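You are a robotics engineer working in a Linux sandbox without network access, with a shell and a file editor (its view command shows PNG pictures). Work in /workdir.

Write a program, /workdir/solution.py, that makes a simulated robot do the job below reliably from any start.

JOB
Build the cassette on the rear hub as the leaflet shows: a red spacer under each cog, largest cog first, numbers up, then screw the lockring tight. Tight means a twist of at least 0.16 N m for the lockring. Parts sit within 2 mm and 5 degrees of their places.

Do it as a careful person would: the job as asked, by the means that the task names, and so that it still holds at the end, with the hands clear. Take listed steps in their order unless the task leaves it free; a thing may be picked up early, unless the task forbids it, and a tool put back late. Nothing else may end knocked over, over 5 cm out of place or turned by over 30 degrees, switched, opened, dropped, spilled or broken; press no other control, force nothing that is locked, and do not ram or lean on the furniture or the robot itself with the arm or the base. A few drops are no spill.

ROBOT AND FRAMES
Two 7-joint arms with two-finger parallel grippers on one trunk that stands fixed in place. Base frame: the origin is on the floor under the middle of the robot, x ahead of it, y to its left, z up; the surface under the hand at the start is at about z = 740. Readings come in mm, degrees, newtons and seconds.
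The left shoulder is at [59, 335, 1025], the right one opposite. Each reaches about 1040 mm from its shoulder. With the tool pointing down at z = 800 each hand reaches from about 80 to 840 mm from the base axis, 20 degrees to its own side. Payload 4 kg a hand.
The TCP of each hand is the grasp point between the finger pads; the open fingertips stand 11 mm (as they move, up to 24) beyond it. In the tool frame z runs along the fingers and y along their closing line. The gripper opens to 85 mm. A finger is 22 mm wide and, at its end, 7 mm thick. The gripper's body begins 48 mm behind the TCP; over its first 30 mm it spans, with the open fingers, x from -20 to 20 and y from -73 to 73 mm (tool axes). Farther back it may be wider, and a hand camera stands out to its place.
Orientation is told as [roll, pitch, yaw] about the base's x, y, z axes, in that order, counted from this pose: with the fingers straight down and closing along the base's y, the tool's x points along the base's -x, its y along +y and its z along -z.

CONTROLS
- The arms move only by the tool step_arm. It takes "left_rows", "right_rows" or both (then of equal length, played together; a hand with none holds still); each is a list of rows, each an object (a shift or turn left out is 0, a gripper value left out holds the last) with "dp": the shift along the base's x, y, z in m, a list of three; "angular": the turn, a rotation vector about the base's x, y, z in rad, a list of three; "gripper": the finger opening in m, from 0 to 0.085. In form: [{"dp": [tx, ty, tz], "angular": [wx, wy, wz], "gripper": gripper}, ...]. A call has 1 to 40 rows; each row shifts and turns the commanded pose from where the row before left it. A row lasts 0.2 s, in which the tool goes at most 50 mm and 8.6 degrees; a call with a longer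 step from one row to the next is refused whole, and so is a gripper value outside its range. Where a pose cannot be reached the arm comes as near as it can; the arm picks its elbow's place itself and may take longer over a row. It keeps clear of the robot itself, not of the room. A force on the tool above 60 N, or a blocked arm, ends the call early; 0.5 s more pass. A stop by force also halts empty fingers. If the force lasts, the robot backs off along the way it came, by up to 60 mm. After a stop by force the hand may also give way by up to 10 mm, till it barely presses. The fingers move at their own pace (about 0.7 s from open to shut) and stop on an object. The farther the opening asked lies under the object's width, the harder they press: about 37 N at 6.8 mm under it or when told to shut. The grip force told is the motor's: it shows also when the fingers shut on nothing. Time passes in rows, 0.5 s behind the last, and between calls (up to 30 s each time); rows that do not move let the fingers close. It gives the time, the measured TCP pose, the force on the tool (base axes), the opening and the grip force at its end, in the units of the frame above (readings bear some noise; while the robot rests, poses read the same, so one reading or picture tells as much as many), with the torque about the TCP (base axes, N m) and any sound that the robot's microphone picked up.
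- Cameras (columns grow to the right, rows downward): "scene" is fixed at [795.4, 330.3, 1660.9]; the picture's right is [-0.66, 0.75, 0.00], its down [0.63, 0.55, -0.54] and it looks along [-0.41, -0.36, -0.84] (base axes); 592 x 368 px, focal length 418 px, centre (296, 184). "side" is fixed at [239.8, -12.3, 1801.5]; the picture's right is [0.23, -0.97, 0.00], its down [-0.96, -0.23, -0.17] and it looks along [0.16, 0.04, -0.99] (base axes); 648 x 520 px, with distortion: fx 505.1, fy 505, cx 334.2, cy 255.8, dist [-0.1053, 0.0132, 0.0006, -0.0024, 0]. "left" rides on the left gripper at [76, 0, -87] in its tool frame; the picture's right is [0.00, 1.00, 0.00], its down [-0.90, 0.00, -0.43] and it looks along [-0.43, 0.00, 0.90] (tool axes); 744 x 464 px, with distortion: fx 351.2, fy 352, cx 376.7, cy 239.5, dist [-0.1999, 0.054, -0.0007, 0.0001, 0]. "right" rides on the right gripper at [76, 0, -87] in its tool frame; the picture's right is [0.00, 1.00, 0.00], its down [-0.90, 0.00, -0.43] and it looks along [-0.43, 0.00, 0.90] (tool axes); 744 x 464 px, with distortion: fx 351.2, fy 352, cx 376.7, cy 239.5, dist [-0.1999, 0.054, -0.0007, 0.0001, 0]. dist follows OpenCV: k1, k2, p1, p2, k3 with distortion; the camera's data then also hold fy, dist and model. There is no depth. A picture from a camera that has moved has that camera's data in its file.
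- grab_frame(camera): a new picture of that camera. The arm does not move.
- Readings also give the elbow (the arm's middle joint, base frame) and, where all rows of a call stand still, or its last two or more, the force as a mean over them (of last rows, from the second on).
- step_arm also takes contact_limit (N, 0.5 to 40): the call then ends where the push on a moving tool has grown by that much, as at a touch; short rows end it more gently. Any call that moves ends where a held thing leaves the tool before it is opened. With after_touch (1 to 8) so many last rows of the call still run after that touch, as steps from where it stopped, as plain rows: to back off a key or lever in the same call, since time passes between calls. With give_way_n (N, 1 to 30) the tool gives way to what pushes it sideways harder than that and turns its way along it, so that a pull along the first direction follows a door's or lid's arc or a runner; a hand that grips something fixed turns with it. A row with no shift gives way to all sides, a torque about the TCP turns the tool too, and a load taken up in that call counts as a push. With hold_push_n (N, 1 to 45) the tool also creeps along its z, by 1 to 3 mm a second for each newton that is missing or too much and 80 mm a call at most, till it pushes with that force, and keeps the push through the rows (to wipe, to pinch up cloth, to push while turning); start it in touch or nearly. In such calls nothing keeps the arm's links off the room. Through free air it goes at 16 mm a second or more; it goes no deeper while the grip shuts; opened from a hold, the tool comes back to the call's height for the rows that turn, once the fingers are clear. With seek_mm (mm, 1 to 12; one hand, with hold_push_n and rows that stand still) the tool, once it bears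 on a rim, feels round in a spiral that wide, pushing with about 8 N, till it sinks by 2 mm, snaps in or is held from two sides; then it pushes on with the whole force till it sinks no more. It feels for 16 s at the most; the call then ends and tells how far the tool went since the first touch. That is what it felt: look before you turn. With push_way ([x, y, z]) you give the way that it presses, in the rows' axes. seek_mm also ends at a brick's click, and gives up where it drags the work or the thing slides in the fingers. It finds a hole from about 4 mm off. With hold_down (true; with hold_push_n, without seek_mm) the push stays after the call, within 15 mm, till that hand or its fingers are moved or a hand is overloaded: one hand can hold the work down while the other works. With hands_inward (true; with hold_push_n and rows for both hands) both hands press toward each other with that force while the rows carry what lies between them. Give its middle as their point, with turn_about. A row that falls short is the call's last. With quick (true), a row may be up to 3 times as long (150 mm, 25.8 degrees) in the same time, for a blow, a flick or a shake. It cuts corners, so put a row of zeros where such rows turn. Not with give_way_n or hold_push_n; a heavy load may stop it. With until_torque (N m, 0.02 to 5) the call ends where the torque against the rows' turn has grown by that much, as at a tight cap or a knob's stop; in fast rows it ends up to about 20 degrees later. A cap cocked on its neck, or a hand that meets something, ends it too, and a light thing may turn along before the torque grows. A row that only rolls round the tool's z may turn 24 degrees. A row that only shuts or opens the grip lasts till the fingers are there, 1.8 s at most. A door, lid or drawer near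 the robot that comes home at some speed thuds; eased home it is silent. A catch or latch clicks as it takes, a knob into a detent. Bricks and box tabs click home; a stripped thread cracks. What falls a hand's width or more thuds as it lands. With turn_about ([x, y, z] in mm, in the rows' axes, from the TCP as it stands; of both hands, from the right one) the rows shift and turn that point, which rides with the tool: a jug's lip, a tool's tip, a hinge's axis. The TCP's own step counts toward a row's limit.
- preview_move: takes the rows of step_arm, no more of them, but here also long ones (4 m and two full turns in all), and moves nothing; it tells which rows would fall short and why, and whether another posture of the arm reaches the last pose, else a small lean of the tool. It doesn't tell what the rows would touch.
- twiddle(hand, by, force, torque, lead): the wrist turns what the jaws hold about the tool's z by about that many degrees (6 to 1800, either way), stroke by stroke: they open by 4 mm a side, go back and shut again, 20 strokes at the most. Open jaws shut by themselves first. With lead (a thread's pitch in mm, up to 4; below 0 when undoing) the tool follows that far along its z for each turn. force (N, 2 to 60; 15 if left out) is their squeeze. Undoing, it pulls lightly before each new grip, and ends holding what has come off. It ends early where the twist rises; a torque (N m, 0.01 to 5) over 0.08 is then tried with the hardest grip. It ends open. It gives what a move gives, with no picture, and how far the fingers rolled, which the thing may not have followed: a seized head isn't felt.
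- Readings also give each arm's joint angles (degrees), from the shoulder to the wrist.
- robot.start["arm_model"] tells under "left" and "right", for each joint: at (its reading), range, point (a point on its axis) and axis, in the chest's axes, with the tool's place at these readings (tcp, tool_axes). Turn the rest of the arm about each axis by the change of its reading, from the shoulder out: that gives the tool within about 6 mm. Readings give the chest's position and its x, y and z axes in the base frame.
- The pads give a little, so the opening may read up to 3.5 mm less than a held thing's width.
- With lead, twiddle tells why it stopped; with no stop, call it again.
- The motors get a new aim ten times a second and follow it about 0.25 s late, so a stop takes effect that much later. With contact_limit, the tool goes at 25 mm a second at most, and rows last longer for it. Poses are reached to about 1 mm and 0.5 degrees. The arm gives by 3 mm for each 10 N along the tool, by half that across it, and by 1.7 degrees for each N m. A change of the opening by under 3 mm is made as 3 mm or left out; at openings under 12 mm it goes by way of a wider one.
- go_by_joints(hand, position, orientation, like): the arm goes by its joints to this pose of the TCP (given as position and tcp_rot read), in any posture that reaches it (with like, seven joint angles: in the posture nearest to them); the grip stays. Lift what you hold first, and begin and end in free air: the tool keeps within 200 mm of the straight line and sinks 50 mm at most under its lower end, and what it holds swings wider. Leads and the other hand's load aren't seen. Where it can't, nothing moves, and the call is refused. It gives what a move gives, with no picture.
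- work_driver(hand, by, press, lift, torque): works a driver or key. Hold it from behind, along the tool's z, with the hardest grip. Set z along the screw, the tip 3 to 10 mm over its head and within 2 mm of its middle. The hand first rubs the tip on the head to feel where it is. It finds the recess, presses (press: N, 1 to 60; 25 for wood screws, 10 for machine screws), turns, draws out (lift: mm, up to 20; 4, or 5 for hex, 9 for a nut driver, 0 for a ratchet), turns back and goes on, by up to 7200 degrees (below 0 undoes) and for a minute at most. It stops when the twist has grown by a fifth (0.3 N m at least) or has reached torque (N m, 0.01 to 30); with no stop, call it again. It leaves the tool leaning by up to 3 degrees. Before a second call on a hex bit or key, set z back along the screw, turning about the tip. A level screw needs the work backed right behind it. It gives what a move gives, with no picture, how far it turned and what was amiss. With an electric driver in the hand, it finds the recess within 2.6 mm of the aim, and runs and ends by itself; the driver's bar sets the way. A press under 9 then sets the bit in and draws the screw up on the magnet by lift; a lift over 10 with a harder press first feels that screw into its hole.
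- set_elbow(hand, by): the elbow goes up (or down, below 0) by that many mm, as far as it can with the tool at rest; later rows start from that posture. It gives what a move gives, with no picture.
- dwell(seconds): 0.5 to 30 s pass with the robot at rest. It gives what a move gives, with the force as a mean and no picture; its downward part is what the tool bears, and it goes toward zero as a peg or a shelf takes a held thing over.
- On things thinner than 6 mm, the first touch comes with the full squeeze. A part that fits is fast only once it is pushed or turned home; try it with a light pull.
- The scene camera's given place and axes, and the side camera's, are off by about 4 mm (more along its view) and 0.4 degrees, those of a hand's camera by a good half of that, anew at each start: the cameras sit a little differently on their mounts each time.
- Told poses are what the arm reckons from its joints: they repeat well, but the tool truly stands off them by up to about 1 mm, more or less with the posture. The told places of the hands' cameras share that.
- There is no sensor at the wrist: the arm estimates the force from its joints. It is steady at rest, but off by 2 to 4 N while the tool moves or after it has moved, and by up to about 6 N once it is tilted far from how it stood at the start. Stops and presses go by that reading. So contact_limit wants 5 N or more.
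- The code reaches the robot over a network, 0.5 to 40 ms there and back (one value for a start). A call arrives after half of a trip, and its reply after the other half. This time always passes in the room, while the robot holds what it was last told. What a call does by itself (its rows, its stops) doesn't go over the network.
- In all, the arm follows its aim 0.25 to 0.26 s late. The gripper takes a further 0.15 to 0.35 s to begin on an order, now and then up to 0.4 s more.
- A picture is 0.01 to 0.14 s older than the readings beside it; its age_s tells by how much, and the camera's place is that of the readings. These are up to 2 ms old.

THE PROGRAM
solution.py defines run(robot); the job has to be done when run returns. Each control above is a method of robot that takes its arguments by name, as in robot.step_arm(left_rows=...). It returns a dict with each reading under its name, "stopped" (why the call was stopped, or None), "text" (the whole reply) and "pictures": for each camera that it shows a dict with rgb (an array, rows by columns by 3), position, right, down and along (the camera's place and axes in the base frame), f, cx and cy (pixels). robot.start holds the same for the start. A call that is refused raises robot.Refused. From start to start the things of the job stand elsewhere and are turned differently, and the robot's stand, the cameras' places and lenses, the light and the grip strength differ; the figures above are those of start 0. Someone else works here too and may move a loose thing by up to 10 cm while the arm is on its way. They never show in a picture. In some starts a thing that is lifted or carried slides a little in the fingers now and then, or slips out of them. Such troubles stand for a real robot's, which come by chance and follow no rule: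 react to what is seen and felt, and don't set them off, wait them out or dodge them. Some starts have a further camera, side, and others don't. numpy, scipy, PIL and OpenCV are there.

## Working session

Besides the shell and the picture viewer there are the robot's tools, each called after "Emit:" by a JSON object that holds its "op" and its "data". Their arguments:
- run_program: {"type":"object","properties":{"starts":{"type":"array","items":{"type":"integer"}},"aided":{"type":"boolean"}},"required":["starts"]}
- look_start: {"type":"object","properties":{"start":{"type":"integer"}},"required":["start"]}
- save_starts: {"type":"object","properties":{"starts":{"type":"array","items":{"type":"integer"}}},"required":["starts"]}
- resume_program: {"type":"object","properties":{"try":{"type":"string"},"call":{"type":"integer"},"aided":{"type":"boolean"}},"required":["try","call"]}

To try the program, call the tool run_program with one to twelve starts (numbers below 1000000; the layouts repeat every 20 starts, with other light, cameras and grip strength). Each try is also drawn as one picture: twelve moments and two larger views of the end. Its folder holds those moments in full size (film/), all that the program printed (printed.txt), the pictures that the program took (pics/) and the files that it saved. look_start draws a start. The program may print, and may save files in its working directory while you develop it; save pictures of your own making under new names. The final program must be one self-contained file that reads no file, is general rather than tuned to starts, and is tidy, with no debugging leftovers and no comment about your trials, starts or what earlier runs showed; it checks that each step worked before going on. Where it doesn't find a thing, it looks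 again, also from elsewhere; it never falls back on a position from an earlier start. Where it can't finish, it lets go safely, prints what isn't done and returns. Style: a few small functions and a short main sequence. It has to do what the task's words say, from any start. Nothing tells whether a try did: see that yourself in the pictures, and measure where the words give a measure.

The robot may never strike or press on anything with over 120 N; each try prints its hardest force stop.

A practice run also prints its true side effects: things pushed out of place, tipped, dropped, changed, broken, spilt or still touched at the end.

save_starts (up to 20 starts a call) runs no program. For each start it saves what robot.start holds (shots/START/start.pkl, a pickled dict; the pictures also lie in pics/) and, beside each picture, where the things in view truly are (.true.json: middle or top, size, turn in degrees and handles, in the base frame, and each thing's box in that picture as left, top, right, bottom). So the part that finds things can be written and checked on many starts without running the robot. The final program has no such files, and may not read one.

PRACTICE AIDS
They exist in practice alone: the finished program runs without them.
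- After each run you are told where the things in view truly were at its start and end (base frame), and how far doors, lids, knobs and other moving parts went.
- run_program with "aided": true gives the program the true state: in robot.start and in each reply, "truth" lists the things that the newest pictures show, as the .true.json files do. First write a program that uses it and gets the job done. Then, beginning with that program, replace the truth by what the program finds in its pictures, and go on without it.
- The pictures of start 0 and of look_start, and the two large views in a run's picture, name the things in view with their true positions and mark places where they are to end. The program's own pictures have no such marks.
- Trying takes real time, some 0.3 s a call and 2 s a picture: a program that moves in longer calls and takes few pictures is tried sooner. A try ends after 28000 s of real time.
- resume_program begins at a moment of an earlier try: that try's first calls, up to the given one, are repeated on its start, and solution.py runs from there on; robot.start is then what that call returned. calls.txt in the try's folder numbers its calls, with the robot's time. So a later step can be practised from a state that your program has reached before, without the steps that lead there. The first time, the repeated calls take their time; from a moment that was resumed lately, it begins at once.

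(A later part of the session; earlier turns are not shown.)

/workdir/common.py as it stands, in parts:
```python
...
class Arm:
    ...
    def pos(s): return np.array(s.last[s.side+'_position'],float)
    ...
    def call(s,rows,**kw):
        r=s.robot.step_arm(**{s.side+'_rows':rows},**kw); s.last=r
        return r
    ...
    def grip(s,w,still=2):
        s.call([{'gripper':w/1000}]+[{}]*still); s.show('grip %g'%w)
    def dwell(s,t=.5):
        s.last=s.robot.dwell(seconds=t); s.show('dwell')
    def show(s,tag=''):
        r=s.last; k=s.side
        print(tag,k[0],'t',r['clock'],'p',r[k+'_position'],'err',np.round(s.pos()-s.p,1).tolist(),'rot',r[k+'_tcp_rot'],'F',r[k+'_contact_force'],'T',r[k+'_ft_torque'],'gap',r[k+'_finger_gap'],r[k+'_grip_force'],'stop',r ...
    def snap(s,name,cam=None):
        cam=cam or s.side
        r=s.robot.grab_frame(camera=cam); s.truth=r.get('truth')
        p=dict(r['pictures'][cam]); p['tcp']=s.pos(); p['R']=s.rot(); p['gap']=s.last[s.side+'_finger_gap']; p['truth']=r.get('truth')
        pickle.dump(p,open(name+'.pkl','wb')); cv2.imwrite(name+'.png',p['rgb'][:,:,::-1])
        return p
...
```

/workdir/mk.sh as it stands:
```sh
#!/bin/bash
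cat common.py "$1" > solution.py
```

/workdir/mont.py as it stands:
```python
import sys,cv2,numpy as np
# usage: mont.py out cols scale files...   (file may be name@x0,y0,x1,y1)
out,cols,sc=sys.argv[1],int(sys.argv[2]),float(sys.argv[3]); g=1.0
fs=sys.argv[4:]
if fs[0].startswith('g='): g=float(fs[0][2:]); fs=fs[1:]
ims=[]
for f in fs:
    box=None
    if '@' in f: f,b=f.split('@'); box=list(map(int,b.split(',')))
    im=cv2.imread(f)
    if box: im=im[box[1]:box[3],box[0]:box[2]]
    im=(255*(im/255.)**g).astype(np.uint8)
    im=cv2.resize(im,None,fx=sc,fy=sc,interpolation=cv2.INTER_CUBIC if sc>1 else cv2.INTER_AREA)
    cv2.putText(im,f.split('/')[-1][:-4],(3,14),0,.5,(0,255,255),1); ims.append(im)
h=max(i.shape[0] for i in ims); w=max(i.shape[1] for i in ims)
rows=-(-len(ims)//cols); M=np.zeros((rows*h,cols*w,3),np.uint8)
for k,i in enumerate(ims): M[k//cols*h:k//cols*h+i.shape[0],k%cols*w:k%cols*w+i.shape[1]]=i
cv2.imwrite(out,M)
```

View /workdir/v/a.png

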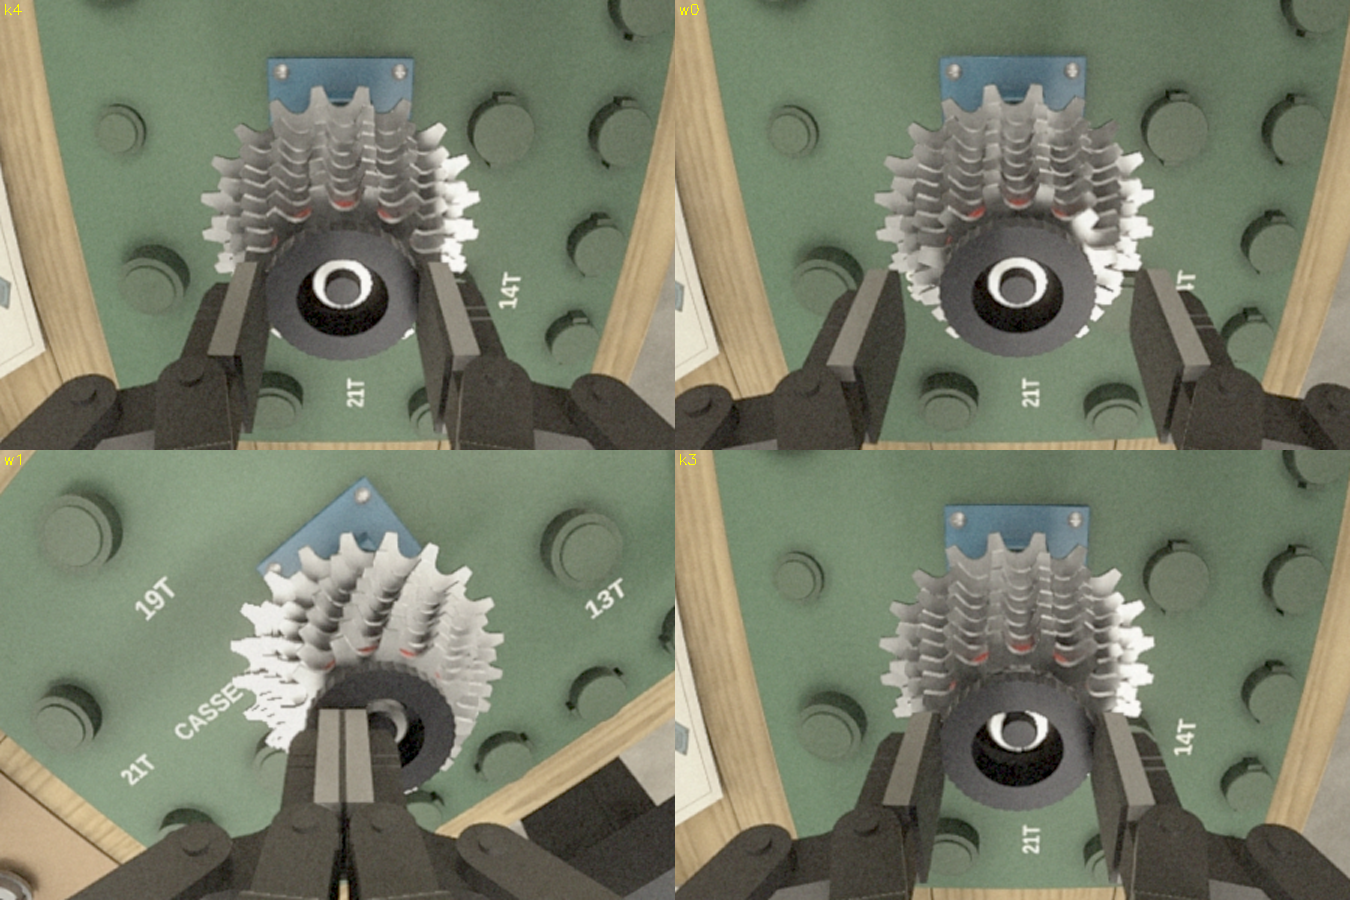

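View /workdir/runs/020_start40/film.png

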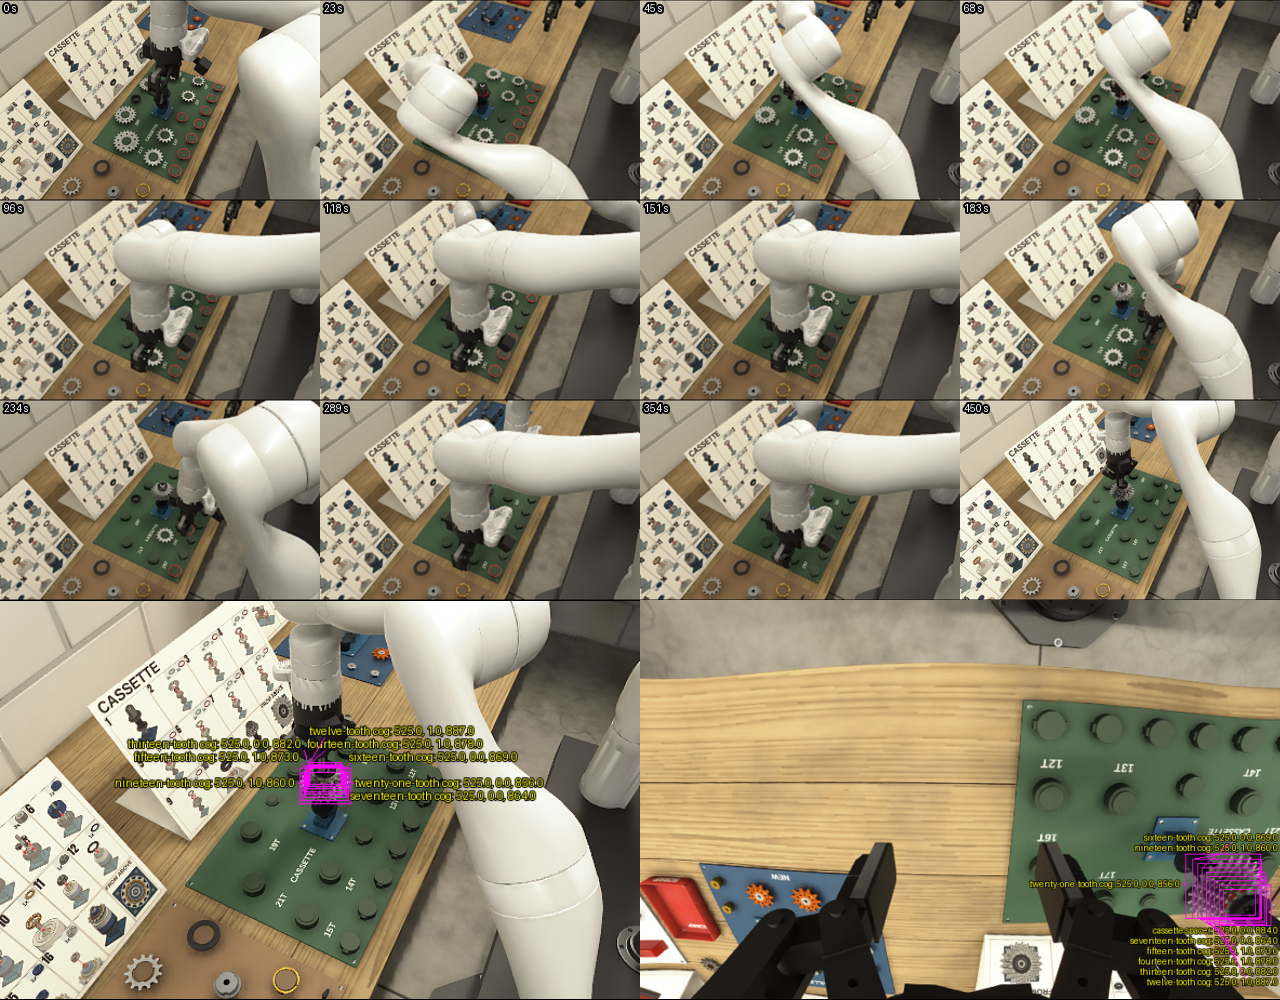

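```bash
cd /workdir && cat > e17.py <<'EOF'
def turn(L,deg,step=15,**kw):
    n=int(np.ceil(abs(deg)/step))
    r=L.call([{'angular':[0,0,np.radians(deg/n)]}]*n,**kw); L.show('turn %d'%deg); return r
def run(robot):
    L=Arm(robot,'left'); L.show('start')
    turn(L,-120,hold_push_n=4,until_torque=.3)
    for i in range(8):
        L.grip(50); L.snap('w%d'%i)
        turn(L,330,step=22)
        L.grip(28)
        for k in range(3):
            r=turn(L,-110,hold_push_n=4,until_torque=.3)
            if r['stopped']: break
        if r['stopped']: break
    L.dwell(); L.snap('e')
EOF
./mk.sh e17.py
```

```text
(no output)
```

Emit:
{"op": "resume_program", "data": {"try": "019_start40", "call": 259}}

```text
start 40: the program ran to its end; ended at 428 s after 17 calls; force stops 0; side effects: cog is still touched; lockring is still touched; picture: runs/021_start40/film.png
truly, at the start (base frame, mm): cassette spacer middle [374.0, 207.0, 755.0], turned -90.0 degrees; twenty-one-tooth cog middle [570.0, 186.0, 761.0], turned -90.0 degrees; cassette spacer middle [374.0, 138.0, 755.0], turned -90.0 degrees; nineteen-tooth cog middle [635.0, 90.0, 761.0], turned -90.0 degrees; cassette spacer middle [374.0, 69.0, 755.0], turned -90.0 degrees; seventeen-tooth cog middle [635.0, -88.0, 761.0], turned -90.0 degrees; cassette spacer middle [374.0, 0.0, 755.0], turned -90.0 degrees; sixteen-tooth cog middle [568.0, -190.0, 761.0], turned -90.0 degrees; cassette spacer middle [374.0, -69.0, 755.0], turned -90.0 degrees; fifteen-tooth cog middle [458.0, 198.0, 761.0], turned -90.0 degrees; cassette spacer middle [374.0, -138.0, 755.0], turned -90.0 degrees; fourteen-tooth cog middle [462.0, 103.0, 761.0], turned -90.0 degrees; cassette spacer middle [374.0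, -207.0, 755.0], turned -90.0 degrees; thirteen-tooth cog middle [462.0, -103.0, 761.0], turned -90.0 degrees; cassette spacer middle [442.0, 0.0, 755.0], turned -90.0 degrees; twelve-tooth cog middle [458.0, -198.0, 761.0], turned -90.0 degrees
truly, at the end (base frame, mm): cassette spacer middle [525.0, 0.0, 884.0], turned -88.0 degrees; twenty-one-tooth cog middle [525.0, 0.0, 856.0], turned -90.0 degrees; nineteen-tooth cog middle [525.0, 1.0, 860.0], turned -91.0 degrees; seventeen-tooth cog middle [525.0, 0.0, 864.0], turned -90.0 degrees; sixteen-tooth cog middle [525.0, 0.0, 869.0], turned -90.0 degrees; fifteen-tooth cog middle [525.0, 0.0, 873.0], turned -91.0 degrees; fourteen-tooth cog middle [525.0, 1.0, 878.0], turned -90.0 degrees; cassette spacer middle [525.0, 0.0, 880.0], turned -92.0 degrees; thirteen-tooth cog middle [525.0, 0.0, 882.0], turned -91.0 degrees; twelve-tooth cog middle [525.0, 0.0, 886.0], turned -88.0 degrees; lockring middle [525.0, 0.0, 891.0], turned -122.0 degrees; leaflet middle [814.0, -60.0, 873.0], turned -93.0 degrees; dust ring middle [592.0, 305.0, 753.0], turned -90.0 degrees; snap ring middle [435.0, 310.0, 755.0], turned -90.0 degrees; bearing shield middle [622.0, -465.0, 752.0], turned -90.0 degrees; pawl middle [372.0, 300.0, 750.0], turned -90.0 degrees
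start l t 381.6 p [524.9, 0.1, 917.0] err [0.0, 0.0, 0.0] rot [0.2, 0.1, 89.9] F [-1.6, -1.6, -0.7] T [0.12, 0.22, 0.16] gap 39.6 43.1 stop None
turn -120 l t 385.3 p [524.7, 0.2, 916.7] err [-0.2, 0.1, -0.3] rot [0.2, 0.1, -29.7] F [-3.9, 0.1, 4.8] T [0.13, -0.14, 0.15] gap 39.6 42.9 stop None
grip 50 l t 387.3 p [524.7, 0.2, 916.8] err [-0.2, 0.1, -0.2] rot [0.2, 0.1, -29.7] F [1.0, 0.0, -0.2] T [0.03, -0.15, 0.12] gap 50.5 0.2 stop None
turn 330 l t 392.9 p [525.5, 1.0, 914.3] err [0.6, 0.9, -2.7] rot [0.3, -0.2, -59.7] F [0.6, 0.3, -1.4] T [-0.06, -0.07, 0.13] gap 50.5 0.0 stop None
grip 28 l t 394.4 p [524.5, 0.4, 914.1] err [-0.4, 0.3, -2.9] rot [0.1, -0.2, -59.9] F [-0.8, -1.0, -1.0] T [-0.01, 0.09, 0.0] gap 39.6 43.2 stop None
turn -110 l t 399.3 p [524.2, 0.5, 913.8] err [-0.7, 0.4, -3.2] rot [0.0, -0.2, -169.7] F [-2.5, -1.1, 5.1] T [0.4, 0.01, 0.08] gap 39.6 43.7 stop None
turn -110 l t 402.7 p [524.8, 0.6, 913.6] err [-0.1, 0.5, -3.4] rot [0.2, -0.1, 80.2] F [-3.1, -0.5, 4.3] T [0.26, -0.08, 0.14] gap 39.6 43.1 stop None
turn -110 l t 406.1 p [525.2, 0.1, 913.5] err [0.3, 0.0, -3.5] rot [0.2, -0.1, -29.8] F [-2.6, -0.5, 4.0] T [0.28, 0.02, 0.02] gap 39.6 42.7 stop None
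grip 50 l t 408.1 p [525.2, 0.1, 913.5] err [0.3, 0.0, -3.5] rot [0.2, -0.1, -29.8] F [0.3, -0.4, -0.7] T [0.19, -0.03, 0.0] gap 50.5 0.0 stop None
turn 330 l t 413.9 p [524.8, 0.5, 910.3] err [-0.1, 0.4, -6.7] rot [0.2, 0.1, -59.7] F [2.2, -0.2, -1.1] T [0.09, 0.26, 0.07] gap 50.5 0.0 stop None
grip 28 l t 415.6 p [524.7, 0.4, 910.3] err [-0.2, 0.3, -6.7] rot [-0.1, 0.1, -59.8] F [-0.8, -0.9, -0.5] T [0.14, 0.26, 0.03] gap 39.6 42.9 stop None
turn -110 l t 419.1 p [524.5, 0.5, 910.0] err [-0.4, 0.4, -7.0] rot [-0.1, 0.0, -170.0] F [-2.5, -0.2, 5.4] T [0.28, 0.0, 0.18] gap 39.6 42.6 stop None
turn -110 l t 422.5 p [524.7, 0.4, 909.6] err [-0.2, 0.3, -7.4] rot [0.0, 0.0, 80.3] F [-1.9, 0.2, 5.2] T [0.22, 0.23, 0.12] gap 39.6 43.0 stop None
turn -110 l t 426.9 p [524.9, 0.3, 909.4] err [0.0, 0.2, -7.6] rot [0.0, 0.0, -2.7] F [-0.6, -1.0, -0.2] T [0.25, -0.04, -0.02] gap 39.6 42.8 stop stopped in row 7 (left hand): the torque grew by the amount asked; the commanded pose is now the measured one
dwell l t 427.9 p [524.9, 0.3, 909.4] err [0.0, 0.2, -7.6] rot [0.1, 0.0, -2.7] F [-0.1, -1.0, -0.4] T [0.22, -0.06, 0.0] gap 39.6 42.5 stop None
```

```bash
cd /workdir && cat > e17.py <<'EOF'
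def turn(L,deg,step=15,lead=0,**kw):
    n=int(np.ceil(abs(deg)/step))
    r=L.call([{'angular':[0,0,np.radians(deg/n)],'dp':[0,0,lead*deg/360/n/1000]}]*n,**kw); L.show('turn %d'%deg); return r
def shift(L,p):
    d=np.array(p)-L.pos(); L.call([{'dp':(d/1000).tolist()},{}])
def lock(L):
    for t in L.truth or []:
        if 'lock' in t['name']: print('   truth',t)
def run(robot):
    L=Arm(robot,'left'); L.show('start')
    turn(L,-120,hold_push_n=4,until_torque=.3); z=L.pos()[2]+.7
    for i in range(10):
        L.call([{'gripper':.05},{}]); shift(L,[525,.4,z])
        L.snap('w%d'%i); lock(L)
        L.call([{'angular':[0,0,np.radians(22)]}]*15); shift(L,[525,.4,z])
        L.grip(28)
        r=turn(L,-330,lead=1,until_torque=.3); z-=330/360
        if r['stopped']: break
    L.dwell(); L.snap('e')
    for i in range(4):
        turn(L,-3,step=1); 
    L.dwell()
    L.call([{'gripper':.06},{}]); L.call([{'dp':[0,0,.03]},{},{}]); L.snap('f'); lock(L)
EOF
./mk.sh e17.py
```

```text
(no output)
```

Emit:
{"op": "resume_program", "data": {"try": "019_start40", "call": 259, "aided": true}}

```text
start 40: the program ran to its end; ended at 459 s after 39 calls; force stops 0; side effects: none; picture: runs/022_start40/film.png
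truly, at the start (base frame, mm): cassette spacer middle [374.0, 207.0, 755.0], turned -90.0 degrees; twenty-one-tooth cog middle [570.0, 186.0, 761.0], turned -90.0 degrees; cassette spacer middle [374.0, 138.0, 755.0], turned -90.0 degrees; nineteen-tooth cog middle [635.0, 90.0, 761.0], turned -90.0 degrees; cassette spacer middle [374.0, 69.0, 755.0], turned -90.0 degrees; seventeen-tooth cog middle [635.0, -88.0, 761.0], turned -90.0 degrees; cassette spacer middle [374.0, 0.0, 755.0], turned -90.0 degrees; sixteen-tooth cog middle [568.0, -190.0, 761.0], turned -90.0 degrees; cassette spacer middle [374.0, -69.0, 755.0], turned -90.0 degrees; fifteen-tooth cog middle [458.0, 198.0, 761.0], turned -90.0 degrees; cassette spacer middle [374.0, -138.0, 755.0], turned -90.0 degrees; fourteen-tooth cog middle [462.0, 103.0, 761.0], turned -90.0 degrees; cassette spacer middle [374.0, -207.0, 755.0], turned -90.0 degrees; thirteen-tooth cog middle [462.0, -103.0, 761.0], turned -90.0 degrees; cassette spacer middle [442.0, 0.0, 755.0], turned -90.0 degrees; twelve-tooth cog middle [458.0, -198.0, 761.0], turned -90.0 degrees
truly, at the end (base frame, mm): cassette spacer middle [525.0, 0.0, 884.0], turned -91.0 degrees; twenty-one-tooth cog middle [525.0, 0.0, 856.0], turned -90.0 degrees; nineteen-tooth cog middle [525.0, 1.0, 860.0], turned -91.0 degrees; seventeen-tooth cog middle [525.0, 0.0, 864.0], turned -90.0 degrees; sixteen-tooth cog middle [525.0, 0.0, 869.0], turned -90.0 degrees; fifteen-tooth cog middle [525.0, 1.0, 873.0], turned -91.0 degrees; fourteen-tooth cog middle [525.0, 1.0, 878.0], turned -90.0 degrees; thirteen-tooth cog middle [525.0, 0.0, 882.0], turned -91.0 degrees; twelve-tooth cog middle [525.0, 1.0, 887.0], turned -91.0 degrees; lockring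 middle [525.0, 0.0, 890.0], turned 89.0 degrees; leaflet middle [814.0, -60.0, 873.0], turned -93.0 degrees; dust ring middle [592.0, 305.0, 753.0], turned -90.0 degrees; bearing shield middle [622.0, -465.0, 752.0], turned -90.0 degrees; snap ring middle [435.0, 310.0, 755.0], turned -90.0 degrees; pawl middle [372.0, 300.0, 750.0], turned -90.0 degrees; sprocket driver middle [510.0, 358.0, 757.0], turned -90.0 degrees
, 'yaw': -179.0, 'tilt': 0, 'foot_top_z': [887.0, 897.0]}
grip 28 l t 412.3 p [524.6, 0.5, 915.4] err [-0.3, 0.4, -1.6] rot [0.1, -0.1, -59.7] F [-1.7, -2.2, -1.0] T [0.22, 0.04, 0.16] gap 39.6 42.9 stop None
turn -330 l t 417.9 p [525.0, 0.1, 914.8] err [0.1, 0.0, -2.2] rot [0.0, -0.2, -30.4] F [-2.3, -4.7, -0.5] T [0.38, -0.08, 0.01] gap 39.6 42.6 stop None
   truth {'name': 'lockring', 'centre': [525.0, 0.0, 891.0], 'size': [40.0, 40.0, 10.0], 'yaw': -151.0, 'tilt': 0, 'foot_top_z': [886.0, 896.0]}
grip 28 l t 429.2 p [525.2, 0.8, 919.2] err [0.3, 0.7, 2.2] rot [-0.2, 0.0, -59.8] F [0.3, -0.5, 0.1] T [0.09, 0.02, -0.04] gap 27.7 0.1 stop stopped in row 2 (left hand): the held thing left the tool; the commanded pose is now the measured one
turn -330 l t 436.4 p [525.5, 1.3, 919.3] err [0.6, 1.2, 2.3] rot [-0.1, -0.3, -29.9] F [2.0, -0.5, -0.6] T [0.18, 0.02, 0.15] gap 27.7 0.2 stop None
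   truth {'name': 'lockring', 'centre': [525.0, 0.0, 891.0], 'size': [40.0, 40.0, 10.0], 'yaw': -176.0, 'tilt': 0, 'foot_top_z': [886.0, 896.0]}
grip 28 l t 446.8 p [524.4, 0.6, 915.7] err [-0.5, 0.5, -1.3] rot [-0.1, -0.2, -59.7] F [-2.0, -0.2, 1.7] T [-0.08, -0.02, -0.05] gap 39.9 42.7 stop None
turn -330 l t 449.4 p [524.8, 0.4, 915.5] err [-0.1, 0.3, -1.5] rot [0.0, 0.0, -142.9] F [1.0, -1.6, -0.7] T [0.1, 0.02, -0.04] gap 39.9 42.5 stop stopped in row 6 (left hand): the torque grew by the amount asked; the commanded pose is now the measured one
dwell l t 450.4 p [524.8, 0.4, 915.5] err [-0.1, 0.3, -1.5] rot [0.0, 0.0, -142.6] F [1.0, -0.9, -0.9] T [0.14, 0.02, -0.08] gap 39.9 43.1 stop None
turn -3 l t 451.6 p [524.8, 0.4, 915.5] err [-0.1, 0.3, -1.5] rot [0.0, 0.0, -145.5] F [0.6, -0.9, -0.8] T [0.12, -0.1, -0.03] gap 39.9 43.0 stop None
turn -3 l t 452.8 p [524.8, 0.4, 915.5] err [-0.1, 0.3, -1.5] rot [0.0, 0.0, -148.6] F [0.2, -0.4, -0.6] T [0.19, -0.04, 0.21] gap 39.9 42.9 stop None
turn -3 l t 453.9 p [524.8, 0.4, 915.5] err [-0.1, 0.3, -1.5] rot [0.0, 0.0, -151.6] F [1.0, 0.3, -1.5] T [0.13, 0.06, 0.14] gap 39.9 42.6 stop None
turn -3 l t 455.0 p [524.8, 0.4, 915.4] err [-0.1, 0.3, -1.6] rot [0.0, 0.0, -154.7] F [1.7, -0.8, -0.7] T [0.2, 0.04, -0.08] gap 39.9 43.3 stop None
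dwell l t 456.1 p [524.8, 0.4, 915.5] err [-0.1, 0.3, -1.5] rot [0.0, 0.0, -154.7] F [1.9, -0.7, -0.6] T [0.18, 0.06, -0.06] gap 39.9 42.7 stop None
   truth {'name': 'lockring', 'centre': [525.0, 0.0, 890.0], 'size': [40.0, 40.0, 10.0], 'yaw': 89.0, 'tilt': 0, 'foot_top_z': [885.0, 895.0]}
```

```bash
cd /workdir && cut -c1-200 runs/022_start40/printed.txt | head -14; python mont.py v/a.png 3 1.7 g=0.6 runs/022_start40/w0.png@220,140,530,400 runs/022_start40/w2.png@220,140,530,400 runs/022_start40/w3.png@220,140,530,400 runs/022_start40/e.png@220,140,530,400 runs/022_start40/f.png@220,100,530,360 runs/021_start40/e.png@220,140,530,400
```

```text
start l t 381.6 p [524.9, 0.1, 917.0] err [0.0, 0.0, 0.0] rot [0.2, 0.1, 89.9] F [-1.6, -1.6, -0.7] T [0.12, 0.22, 0.16] gap 39.6 43.1 stop None
turn -120 l t 385.3 p [524.7, 0.2, 916.7] err [-0.2, 0.1, -0.3] rot [0.2, 0.1, -29.7] F [-3.9, 0.1, 4.8] T [0.13, -0.14, 0.15] gap 39.6 42.9 stop None
   truth {'name': 'lockring', 'centre': [525.0, 0.0, 893.0], 'size': [40.0, 40.0, 10.0], 'yaw': 150.0, 'tilt': 0, 'foot_top_z': [888.0, 898.0]}
grip 28 l t 396.1 p [524.9, 0.4, 916.9] err [0.0, 0.3, -0.1] rot [0.1, -0.2, -60.1] F [-0.4, -0.1, -1.1] T [-0.03, -0.07, 0.05] gap 39.6 43.5 stop None
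turn -330 l t 401.6 p [525.3, -0.1, 916.5] err [0.4, -0.2, -0.5] rot [0.0, -0.2, -30.2] F [1.6, -3.3, -0.3] T [0.36, -0.13, 0.12] gap 39.6 42.5 stop None
   truth {'name': 'lockring', 'centre': [525.0, 0.0, 892.0], 'size': [40.0, 40.0, 10.0], 'yaw': -179.0, 'tilt': 0, 'foot_top_z': [887.0, 897.0]}
grip 28 l t 412.3 p [524.6, 0.5, 915.4] err [-0.3, 0.4, -1.6] rot [0.1, -0.1, -59.7] F [-1.7, -2.2, -1.0] T [0.22, 0.04, 0.16] gap 39.6 42.9 stop None
turn -330 l t 417.9 p [525.0, 0.1, 914.8] err [0.1, 0.0, -2.2] rot [0.0, -0.2, -30.4] F [-2.3, -4.7, -0.5] T [0.38, -0.08, 0.01] gap 39.6 42.6 stop None
   truth {'name': 'lockring', 'centre': [525.0, 0.0, 891.0], 'size': [40.0, 40.0, 10.0], 'yaw': -151.0, 'tilt': 0, 'foot_top_z': [886.0, 896.0]}
grip 28 l t 429.2 p [525.2, 0.8, 919.2] err [0.3, 0.7, 2.2] rot [-0.2, 0.0, -59.8] F [0.3, -0.5, 0.1] T [0.09, 0.02, -0.04] gap 27.7 0.1 stop stopped in row 2 (left hand): the held thing left the tool
turn -330 l t 436.4 p [525.5, 1.3, 919.3] err [0.6, 1.2, 2.3] rot [-0.1, -0.3, -29.9] F [2.0, -0.5, -0.6] T [0.18, 0.02, 0.15] gap 27.7 0.2 stop None
   truth {'name': 'lockring', 'centre': [525.0, 0.0, 891.0], 'size': [40.0, 40.0, 10.0], 'yaw': -176.0, 'tilt': 0, 'foot_top_z': [886.0, 896.0]}
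grip 28 l t 446.8 p [524.4, 0.6, 915.7] err [-0.5, 0.5, -1.3] rot [-0.1, -0.2, -59.7] F [-2.0, -0.2, 1.7] T [-0.08, -0.02, -0.05] gap 39.9 42.7 stop None
turn -330 l t 449.4 p [524.8, 0.4, 915.5] err [-0.1, 0.3, -1.5] rot [0.0, 0.0, -142.9] F [1.0, -1.6, -0.7] T [0.1, 0.02, -0.04] gap 39.9 42.5 stop stopped in row 6 (left hand): the torque grew by the 
```

View /workdir/v/a.png

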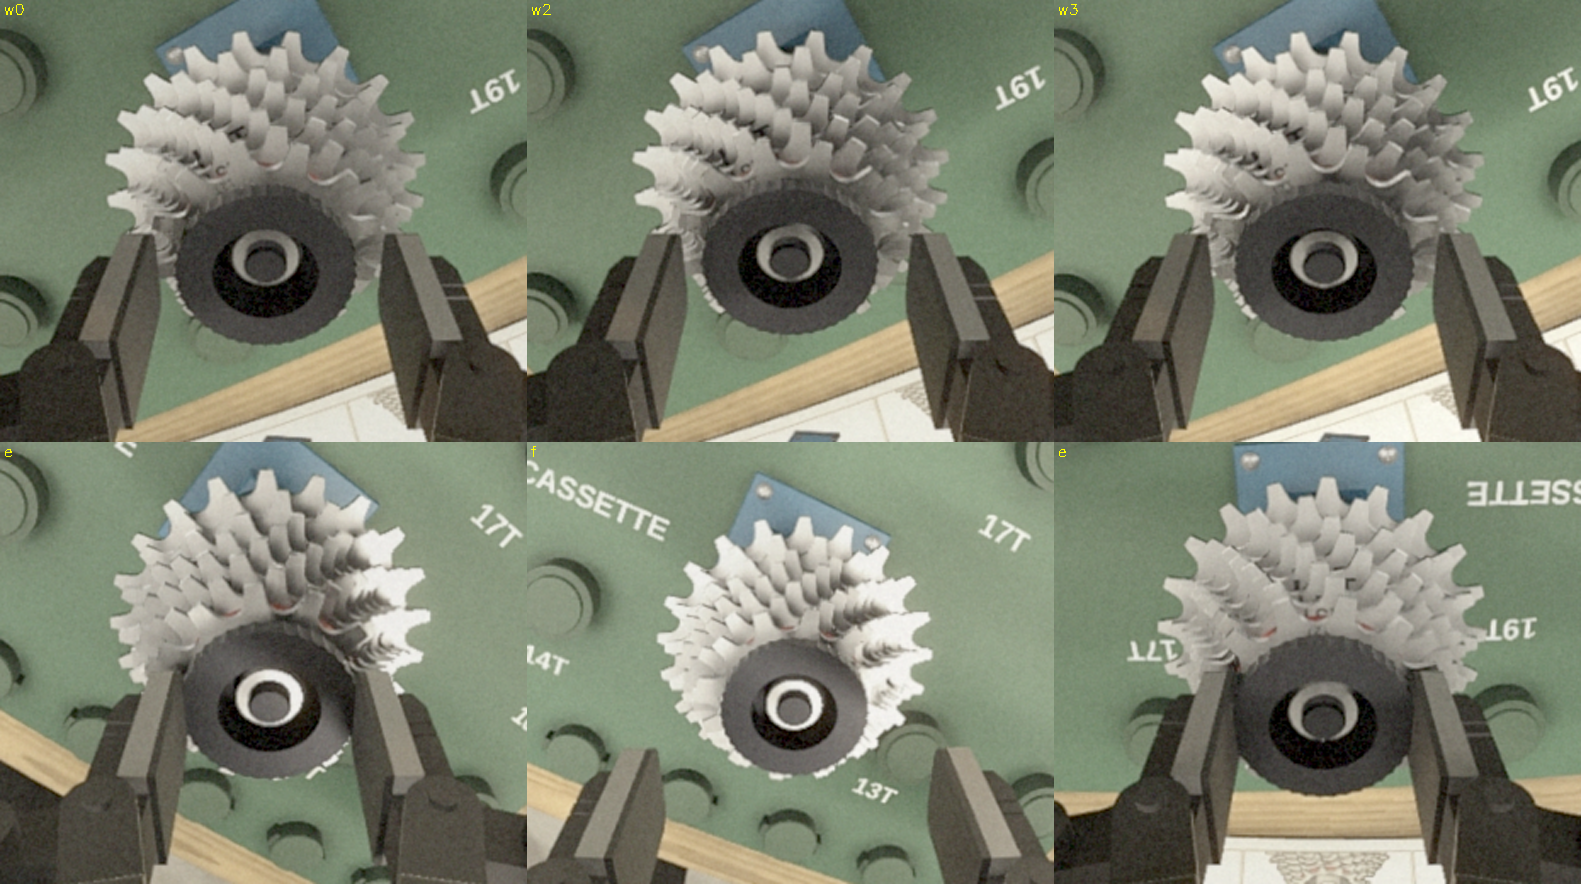

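```bash
cd /workdir && cat > e17.py <<'EOF'
def turn(L,deg,step=15,lead=0,**kw):
    n=int(np.ceil(abs(deg)/step))
    r=L.call([{'angular':[0,0,np.radians(deg/n)],'dp':[0,0,lead*deg/360/n/1000]}]*n,**kw); L.show('turn %d'%deg); return r
def shift(L,p):
    d=np.array(p)-L.pos(); L.call([{'dp':(d/1000).tolist()},{}])
def lock(L):
    for t in L.truth or []:
        if 'lock' in t['name']: print('   truth',t['centre'],t['yaw'])
def run(robot):
    L=Arm(robot,'left'); L.show('start')
    turn(L,-120,hold_push_n=4,until_torque=.5); z=912.2
    for i in range(10):
        L.call([{'gripper':.05},{}]); shift(L,[525,.4,z])
        L.snap('w%d'%i); lock(L)
        L.call([{'angular':[0,0,np.radians(22)]}]*15); shift(L,[525,.4,z])
        L.grip(28)
        r=turn(L,-330,lead=1,until_torque=.5)
        if r['stopped']: break
    for i in range(12):
        T=[]
        for k in range(6):
            L.last=robot.dwell(seconds=.5); T.append(L.last['left_ft_torque'][2])
        print(i,L.last['left_tcp_rot'][2],T,np.round(np.mean(T),2)); 
        if i%3==0: L.snap('e%d'%i); lock(L)
        r=L.call([{'angular':[0,0,np.radians(-1)]}]*2); print({k:v for k,v in r.items() if 'sound' in k or 'hear' in k})
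    L.call([{'gripper':.06},{}]); L.call([{'dp':[0,0,.03]},{},{}]); L.snap('f'); lock(L)
    for k in range(6): print(robot.dwell(seconds=.5)['left_ft_torque'][2],end=' ')
EOF
./mk.sh e17.py
```

```text
(no output)
```

Emit:
{"op": "resume_program", "data": {"try": "019_start40", "call": 259, "aided": true}}

```text
start 40: the program ran to its end; ended at 557 s after 133 calls; force stops 0; side effects: none; picture: runs/023_start40/film.png
truly, at the start (base frame, mm): cassette spacer middle [374.0, 207.0, 755.0], turned -90.0 degrees; twenty-one-tooth cog middle [570.0, 186.0, 761.0], turned -90.0 degrees; cassette spacer middle [374.0, 138.0, 755.0], turned -90.0 degrees; nineteen-tooth cog middle [635.0, 90.0, 761.0], turned -90.0 degrees; cassette spacer middle [374.0, 69.0, 755.0], turned -90.0 degrees; seventeen-tooth cog middle [635.0, -88.0, 761.0], turned -90.0 degrees; cassette spacer middle [374.0, 0.0, 755.0], turned -90.0 degrees; sixteen-tooth cog middle [568.0, -190.0, 761.0], turned -90.0 degrees; cassette spacer middle [374.0, -69.0, 755.0], turned -90.0 degrees; fifteen-tooth cog middle [458.0, 198.0, 761.0], turned -90.0 degrees; cassette spacer middle [374.0, -138.0, 755.0], turned -90.0 degrees; fourteen-tooth cog middle [462.0, 103.0, 761.0], turned -90.0 degrees; cassette spacer middle [374.0, -207.0, 755.0], turned -90.0 degrees; thirteen-tooth cog middle [462.0, -103.0, 761.0], turned -90.0 degrees; cassette spacer middle [442.0, 0.0, 755.0], turned -90.0 degrees; twelve-tooth cog middle [458.0, -198.0, 761.0], turned -90.0 degrees
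truly, at the end (base frame, mm): cassette spacer middle [525.0, 0.0, 884.0], turned -90.0 degrees; twenty-one-tooth cog middle [525.0, 0.0, 856.0], turned -90.0 degrees; nineteen-tooth cog middle [525.0, 1.0, 860.0], turned -91.0 degrees; seventeen-tooth cog middle [525.0, 0.0, 864.0], turned -90.0 degrees; sixteen-tooth cog middle [525.0, 0.0, 869.0], turned -90.0 degrees; fifteen-tooth cog middle [525.0, 1.0, 873.0], turned -91.0 degrees; fourteen-tooth cog middle [525.0, 1.0, 878.0], turned -90.0 degrees; thirteen-tooth cog middle [525.0, 0.0, 882.0], turned -91.0 degrees; twelve-tooth cog middle [525.0, 0.0, 887.0], turned -88.0 degrees; lockring middle [525.0, 0.0, 889.0], turned -90.0 degrees; leaflet middle [814.0, -60.0, 873.0], turned -93.0 degrees; dust ring middle [592.0, 305.0, 753.0], turned -90.0 degrees; bearing shield middle [622.0, -465.0, 752.0], turned -90.0 degrees; snap ring middle [435.0, 310.0, 755.0], turned -90.0 degrees; pawl middle [372.0, 300.0, 750.0], turned -90.0 degrees; sprocket driver middle [510.0, 358.0, 757.0], turned -90.0 degrees
.4] T [-0.03, 0.02, -0.01] gap 39.6 42.2 stop None
turn -330 l t 401.6 p [525.5, 0.1, 910.4] err [0.6, 0.0, -6.6] rot [-0.1, -0.1, -29.8] F [-1.8, -1.3, 0.0] T [0.13, -0.28, 0.01] gap 39.6 42.7 stop None
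   truth [525.0, 0.0, 892.0] -179.0
grip 28 l t 412.1 p [524.9, 0.4, 912.6] err [0.0, 0.3, -4.4] rot [0.2, 0.1, -60.0] F [-0.4, -0.2, -0.6] T [0.03, -0.08, 0.05] gap 39.6 42.5 stop None
turn -330 l t 417.6 p [525.4, 0.1, 911.9] err [0.5, 0.0, -5.1] rot [0.1, -0.4, -30.2] F [0.2, -3.4, -1.2] T [0.22, -0.27, 0.04] gap 39.6 42.6 stop None
   truth [525.0, 0.0, 891.0] -150.0
grip 28 l t 428.3 p [524.5, 0.8, 912.6] err [-0.4, 0.7, -4.4] rot [-0.3, -0.1, -59.9] F [-1.3, 0.6, -0.4] T [-0.08, 0.04, -0.04] gap 39.6 42.7 stop None
turn -330 l t 434.3 p [524.8, 0.3, 912.0] err [-0.1, 0.2, -5.0] rot [0.0, -0.2, -30.2] F [-3.2, -1.3, 0.0] T [-0.04, 0.12, 0.3] gap 39.6 42.7 stop None
   truth [525.0, 0.0, 890.0] -120.0
grip 28 l t 444.7 p [524.8, 0.2, 912.0] err [-0.1, 0.1, -5.0] rot [0.0, -0.2, -60.0] F [1.4, 0.8, 0.4] T [-0.02, -0.16, 0.18] gap 39.6 43.1 stop None
turn -330 l t 450.4 p [525.3, -0.4, 911.7] err [0.4, -0.5, -5.3] rot [0.1, -0.1, -29.6] F [2.6, 1.2, -1.0] T [0.06, -0.1, 0.22] gap 39.6 43.0 stop None
   truth [525.0, 0.0, 889.0] -89.0
grip 28 l t 461.1 p [524.7, 0.5, 912.1] err [-0.2, 0.4, -4.9] rot [0.1, 0.0, -60.0] F [-2.0, -0.6, 0.1] T [0.19, 0.11, 0.14] gap 39.6 43.6 stop None
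turn -330 l t 461.9 p [524.7, 0.7, 911.8] err [-0.2, 0.6, -5.2] rot [-0.1, 0.0, -64.8] F [-0.5, -0.5, -0.8] T [0.25, 0.03, -0.22] gap 39.6 42.5 stop stopped in row 2 (left hand): the torque grew by the amount asked; the commanded pose is now the measured one
0 -64.7 [-0.25, -0.2, -0.22, -0.21, -0.22, -0.25] -0.22
   truth [525.0, 0.0, 889.0] -78.0
{}
1 -66.0 [0.19, 0.17, 0.21, 0.2, 0.2, 0.18] 0.19
{}
2 -67.9 [0.32, 0.31, 0.3, 0.31, 0.28, 0.31] 0.3
{}
3 -69.7 [0.44, 0.4, 0.39, 0.44, 0.39, 0.42] 0.41
   truth [525.0, 0.0, 889.0] -82.0
{}
4 -71.9 [0.46, 0.42, 0.43, 0.45, 0.4, 0.43] 0.43
{}
5 -73.7 [0.33, 0.3, 0.32, 0.27, 0.27, 0.27] 0.29
{}
6 -76.0 [0.32, 0.32, 0.27, 0.27, 0.26, 0.3] 0.29
   truth [525.0, 0.0, 889.0] -88.0
{}
7 -77.7 [0.3, 0.32, 0.33, 0.27, 0.33, 0.29] 0.31
{}
8 -79.4 [0.6, 0.61, 0.59, 0.63, 0.59, 0.53] 0.59
{}
9 -81.5 [0.51, 0.54, 0.49, 0.52, 0.42, 0.44] 0.49
   truth [525.0, 0.0, 889.0] -90.0
{}
10 -83.9 [0.63, 0.54, 0.6, 0.53, 0.45, 0.45] 0.53
{}
11 -85.8 [0.44, 0.46, 0.44, 0.4, 0.35, 0.34] 0.4
{}
   truth [525.0, 0.0, 889.0] -90.0
0.11 0.12 0.12 0.12 0.12 0.13
```

```bash
cd /workdir && cut -c1-220 runs/023_start40/printed.txt | grep -v '^{}' | head -30
```

```text
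start l t 381.6 p [524.9, 0.1, 917.0] err [0.0, 0.0, 0.0] rot [0.2, 0.1, 89.9] F [-1.6, -1.6, -0.7] T [0.12, 0.22, 0.16] gap 39.6 43.1 stop None
turn -120 l t 385.3 p [524.7, 0.2, 916.7] err [-0.2, 0.1, -0.3] rot [0.2, 0.1, -29.7] F [-3.9, 0.1, 4.8] T [0.13, -0.14, 0.15] gap 39.6 42.9 stop None
   truth [525.0, 0.0, 893.0] 150.0
grip 28 l t 396.1 p [524.9, 0.4, 911.0] err [0.0, 0.3, -6.0] rot [-0.2, -0.1, -60.0] F [0.3, 0.3, 0.4] T [-0.03, 0.02, -0.01] gap 39.6 42.2 stop None
turn -330 l t 401.6 p [525.5, 0.1, 910.4] err [0.6, 0.0, -6.6] rot [-0.1, -0.1, -29.8] F [-1.8, -1.3, 0.0] T [0.13, -0.28, 0.01] gap 39.6 42.7 stop None
   truth [525.0, 0.0, 892.0] -179.0
grip 28 l t 412.1 p [524.9, 0.4, 912.6] err [0.0, 0.3, -4.4] rot [0.2, 0.1, -60.0] F [-0.4, -0.2, -0.6] T [0.03, -0.08, 0.05] gap 39.6 42.5 stop None
turn -330 l t 417.6 p [525.4, 0.1, 911.9] err [0.5, 0.0, -5.1] rot [0.1, -0.4, -30.2] F [0.2, -3.4, -1.2] T [0.22, -0.27, 0.04] gap 39.6 42.6 stop None
   truth [525.0, 0.0, 891.0] -150.0
grip 28 l t 428.3 p [524.5, 0.8, 912.6] err [-0.4, 0.7, -4.4] rot [-0.3, -0.1, -59.9] F [-1.3, 0.6, -0.4] T [-0.08, 0.04, -0.04] gap 39.6 42.7 stop None
turn -330 l t 434.3 p [524.8, 0.3, 912.0] err [-0.1, 0.2, -5.0] rot [0.0, -0.2, -30.2] F [-3.2, -1.3, 0.0] T [-0.04, 0.12, 0.3] gap 39.6 42.7 stop None
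   truth [525.0, 0.0, 890.0] -120.0
grip 28 l t 444.7 p [524.8, 0.2, 912.0] err [-0.1, 0.1, -5.0] rot [0.0, -0.2, -60.0] F [1.4, 0.8, 0.4] T [-0.02, -0.16, 0.18] gap 39.6 43.1 stop None
turn -330 l t 450.4 p [525.3, -0.4, 911.7] err [0.4, -0.5, -5.3] rot [0.1, -0.1, -29.6] F [2.6, 1.2, -1.0] T [0.06, -0.1, 0.22] gap 39.6 43.0 stop None
   truth [525.0, 0.0, 889.0] -89.0
grip 28 l t 461.1 p [524.7, 0.5, 912.1] err [-0.2, 0.4, -4.9] rot [0.1, 0.0, -60.0] F [-2.0, -0.6, 0.1] T [0.19, 0.11, 0.14] gap 39.6 43.6 stop None
turn -330 l t 461.9 p [524.7, 0.7, 911.8] err [-0.2, 0.6, -5.2] rot [-0.1, 0.0, -64.8] F [-0.5, -0.5, -0.8] T [0.25, 0.03, -0.22] gap 39.6 42.5 stop stopped in row 2 (left hand): the torque grew by the amount asked; the 
0 -64.7 [-0.25, -0.2, -0.22, -0.21, -0.22, -0.25] -0.22
   truth [525.0, 0.0, 889.0] -78.0
1 -66.0 [0.19, 0.17, 0.21, 0.2, 0.2, 0.18] 0.19
2 -67.9 [0.32, 0.31, 0.3, 0.31, 0.28, 0.31] 0.3
3 -69.7 [0.44, 0.4, 0.39, 0.44, 0.39, 0.42] 0.41
   truth [525.0, 0.0, 889.0] -82.0
4 -71.9 [0.46, 0.42, 0.43, 0.45, 0.4, 0.43] 0.43
5 -73.7 [0.33, 0.3, 0.32, 0.27, 0.27, 0.27] 0.29
6 -76.0 [0.32, 0.32, 0.27, 0.27, 0.26, 0.3] 0.29
   truth [525.0, 0.0, 889.0] -88.0
7 -77.7 [0.3, 0.32, 0.33, 0.27, 0.33, 0.29] 0.31
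8 -79.4 [0.6, 0.61, 0.59, 0.63, 0.59, 0.53] 0.59
9 -81.5 [0.51, 0.54, 0.49, 0.52, 0.42, 0.44] 0.49
```

```bash
cd /workdir && cat > e17.py <<'EOF'
def shift(L,p):
    d=np.array(p)-L.pos(); L.call([{'dp':(d/1000).tolist()},{}])
def lock(L):
    for t in L.truth or []:
        if 'lock' in t['name']: print('   truth',t['centre'],t['yaw'])
def run(robot):
    L=Arm(robot,'left')
    for i,(z,by) in enumerate(((914.5,720),(912.5,900),(911.8,90))):
        L.call([{'gripper':.05},{}]); shift(L,[525,.4,z]); L.show('at')
        r=robot.twiddle(hand='left',by=by,force=30,torque=0.3,lead=1.0); L.last=r; L.show('tw'); 
        print([ (k,v) for k,v in r.items() if not k.startswith(('left_','right_','chest','text','truth','pictures'))]); print(r['text'].split('\n')[-1])
        L.snap('w%d'%i); lock(L)
    L.call([{'gripper':.05},{}]); shift(L,[525,.4,912]);
    for grip in (50,28,50,28):
        L.grip(grip); T=[]
        for k in range(8):
            r=L.call([{'angular':[0,0,np.radians(-1.5)]}]*2); T.append(r['left_ft_torque'][2])
        print(grip,T,np.mean(T),r['left_tcp_rot'])
    L.call([{'gripper':.06},{}]); L.call([{'dp':[0,0,.03]},{},{}]); L.snap('f'); lock(L)
EOF
./mk.sh e17.py
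```

```text
(no output)
```

Emit:
{"op": "resume_program", "data": {"try": "019_start40", "call": 259, "aided": true}}

```text
start 40: the program ran to its end; ended at 580 s after 53 calls; force stops 0; side effects: none; picture: runs/024_start40/film.png
truly, at the start (base frame, mm): cassette spacer middle [374.0, 207.0, 755.0], turned -90.0 degrees; twenty-one-tooth cog middle [570.0, 186.0, 761.0], turned -90.0 degrees; cassette spacer middle [374.0, 138.0, 755.0], turned -90.0 degrees; nineteen-tooth cog middle [635.0, 90.0, 761.0], turned -90.0 degrees; cassette spacer middle [374.0, 69.0, 755.0], turned -90.0 degrees; seventeen-tooth cog middle [635.0, -88.0, 761.0], turned -90.0 degrees; cassette spacer middle [374.0, 0.0, 755.0], turned -90.0 degrees; sixteen-tooth cog middle [568.0, -190.0, 761.0], turned -90.0 degrees; cassette spacer middle [374.0, -69.0, 755.0], turned -90.0 degrees; fifteen-tooth cog middle [458.0, 198.0, 761.0], turned -90.0 degrees; cassette spacer middle [374.0, -138.0, 755.0], turned -90.0 degrees; fourteen-tooth cog middle [462.0, 103.0, 761.0], turned -90.0 degrees; cassette spacer middle [374.0, -207.0, 755.0], turned -90.0 degrees; thirteen-tooth cog middle [462.0, -103.0, 761.0], turned -90.0 degrees; cassette spacer middle [442.0, 0.0, 755.0], turned -90.0 degrees; twelve-tooth cog middle [458.0, -198.0, 761.0], turned -90.0 degrees
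truly, at the end (base frame, mm): cassette spacer middle [525.0, 0.0, 884.0], turned -91.0 degrees; twenty-one-tooth cog middle [525.0, 0.0, 856.0], turned -90.0 degrees; nineteen-tooth cog middle [525.0, 1.0, 860.0], turned -91.0 degrees; seventeen-tooth cog middle [525.0, 0.0, 864.0], turned -90.0 degrees; sixteen-tooth cog middle [525.0, 0.0, 869.0], turned -90.0 degrees; fifteen-tooth cog middle [525.0, 1.0, 873.0], turned -91.0 degrees; fourteen-tooth cog middle [525.0, 1.0, 878.0], turned -90.0 degrees; thirteen-tooth cog middle [525.0, 0.0, 882.0], turned -91.0 degrees; twelve-tooth cog middle [525.0, 1.0, 887.0], turned -91.0 degrees; lockring middle [525.0, 0.0, 889.0], turned -90.0 degrees; leaflet middle [814.0, -60.0, 873.0], turned -93.0 degrees; dust ring middle [592.0, 305.0, 753.0], turned -90.0 degrees; bearing shield middle [622.0, -465.0, 752.0], turned -90.0 degrees; snap ring middle [435.0, 310.0, 755.0], turned -90.0 degrees; pawl middle [372.0, 300.0, 750.0], turned -90.0 degrees; sprocket driver middle [510.0, 358.0, 757.0], turned -90.0 degrees
at l t 383.9 p [525.0, 0.7, 914.7] err [0.1, 0.6, -2.3] rot [0.2, 0.1, 89.9] F [0.7, 0.1, -0.2] T [0.3, 0.01, -0.02] gap 50.5 0.1 stop None
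tw l t 446.3 p [525.1, -0.4, 914.7] err [0.2, -0.5, -2.3] rot [0.8, -0.1, 89.9] F [1.4, 0.0, -0.9] T [0.19, 0.23, -0.07] gap 58.4 0.0 stop None
[('stopped', None), ('clock', 446.3), ('fingers rolled', 720.0), ('strokes', 6)]
strokes: 6
   truth [525.0, 0.0, 891.0] -91.0
at l t 448.7 p [524.7, 0.3, 912.5] err [-0.2, 0.2, -4.5] rot [0.8, -0.1, 89.9] F [2.1, -0.3, -0.9] T [0.08, 0.15, 0.14] gap 50.5 0.1 stop None
tw l t 523.1 p [525.0, 0.6, 912.1] err [0.1, 0.5, -4.9] rot [0.5, -0.9, 146.4] F [0.6, -0.3, -0.8] T [0.21, -0.05, 0.0] gap 58.4 0.1 stop the twist at the wrist rose to the torque asked for
[('stopped', 'the twist at the wrist rose to the torque asked for'), ('clock', 523.1), ('fingers rolled', 709.0), ('strokes', 7)]
stopped: the twist at the wrist rose to the torque asked for
   truth [525.0, 0.0, 889.0] -87.0
at l t 525.5 p [525.0, 0.6, 912.1] err [0.1, 0.5, -4.9] rot [0.5, -0.9, 146.4] F [0.5, -0.2, -0.8] T [0.2, -0.07, -0.01] gap 50.5 0.0 stop None
tw l t 539.0 p [525.2, 0.2, 912.4] err [0.3, 0.1, -4.6] rot [0.6, -0.9, 137.6] F [0.3, -0.5, -0.2] T [0.17, -0.09, 0.1] gap 58.4 0.0 stop the twist at the wrist rose to the torque asked for
[('stopped', 'the twist at the wrist rose to the torque asked for'), ('clock', 539.0), ('fingers rolled', 1.0), ('strokes', 2)]
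stopped: the twist at the wrist rose to the torque asked for
   truth [525.0, 0.0, 889.0] -89.0
grip 50 l t 542.2 p [525.2, 0.2, 912.4] err [0.3, 0.1, -4.6] rot [0.6, -0.9, 137.6] F [0.3, -0.4, -0.2] T [0.16, -0.07, 0.12] gap 50.5 0.0 stop None
50 [0.05, 0.08, 0.08, 0.08, 0.09, -0.07, 0.09, -0.04] 0.045 [0.5, -0.7, 113.8]
grip 28 l t 551.5 p [525.0, 0.6, 912.4] err [0.1, 0.5, -4.6] rot [0.5, -0.7, 113.8] F [1.8, 0.5, -0.5] T [0.07, -0.06, -0.06] gap 39.9 42.5 stop None
28 [0.53, 0.56, 0.53, 0.49, 0.68, 0.41, 0.4, 0.55] 0.51875 [0.5, -0.9, 90.7]
grip 50 l t 560.4 p [525.1, 0.6, 912.5] err [0.2, 0.5, -4.5] rot [0.5, -0.9, 89.7] F [1.4, 0.0, -0.5] T [0.1, 0.03, 0.01] gap 50.5 0.1 stop None
50 [-0.07, 0.11, 0.13, 0.1, 0.03, 0.04, -0.1, 0.0] 0.030000000000000002 [0.5, -0.8, 65.6]
grip 28 l t 569.4 p [525.1, 0.2, 912.6] err [0.2, 0.1, -4.4] rot [0.4, -0.8, 65.6] F [1.5, 0.1, -0.4] T [-0.01, 0.04, 0.02] gap 39.9 42.7 stop None
28 [0.45, 0.56, 0.62, 0.53, 0.54, 0.36, 0.59, 0.82] 0.5587500000000001 [0.5, -1.1, 42.8]
   truth [525.0, 0.0, 889.0] -90.0
```

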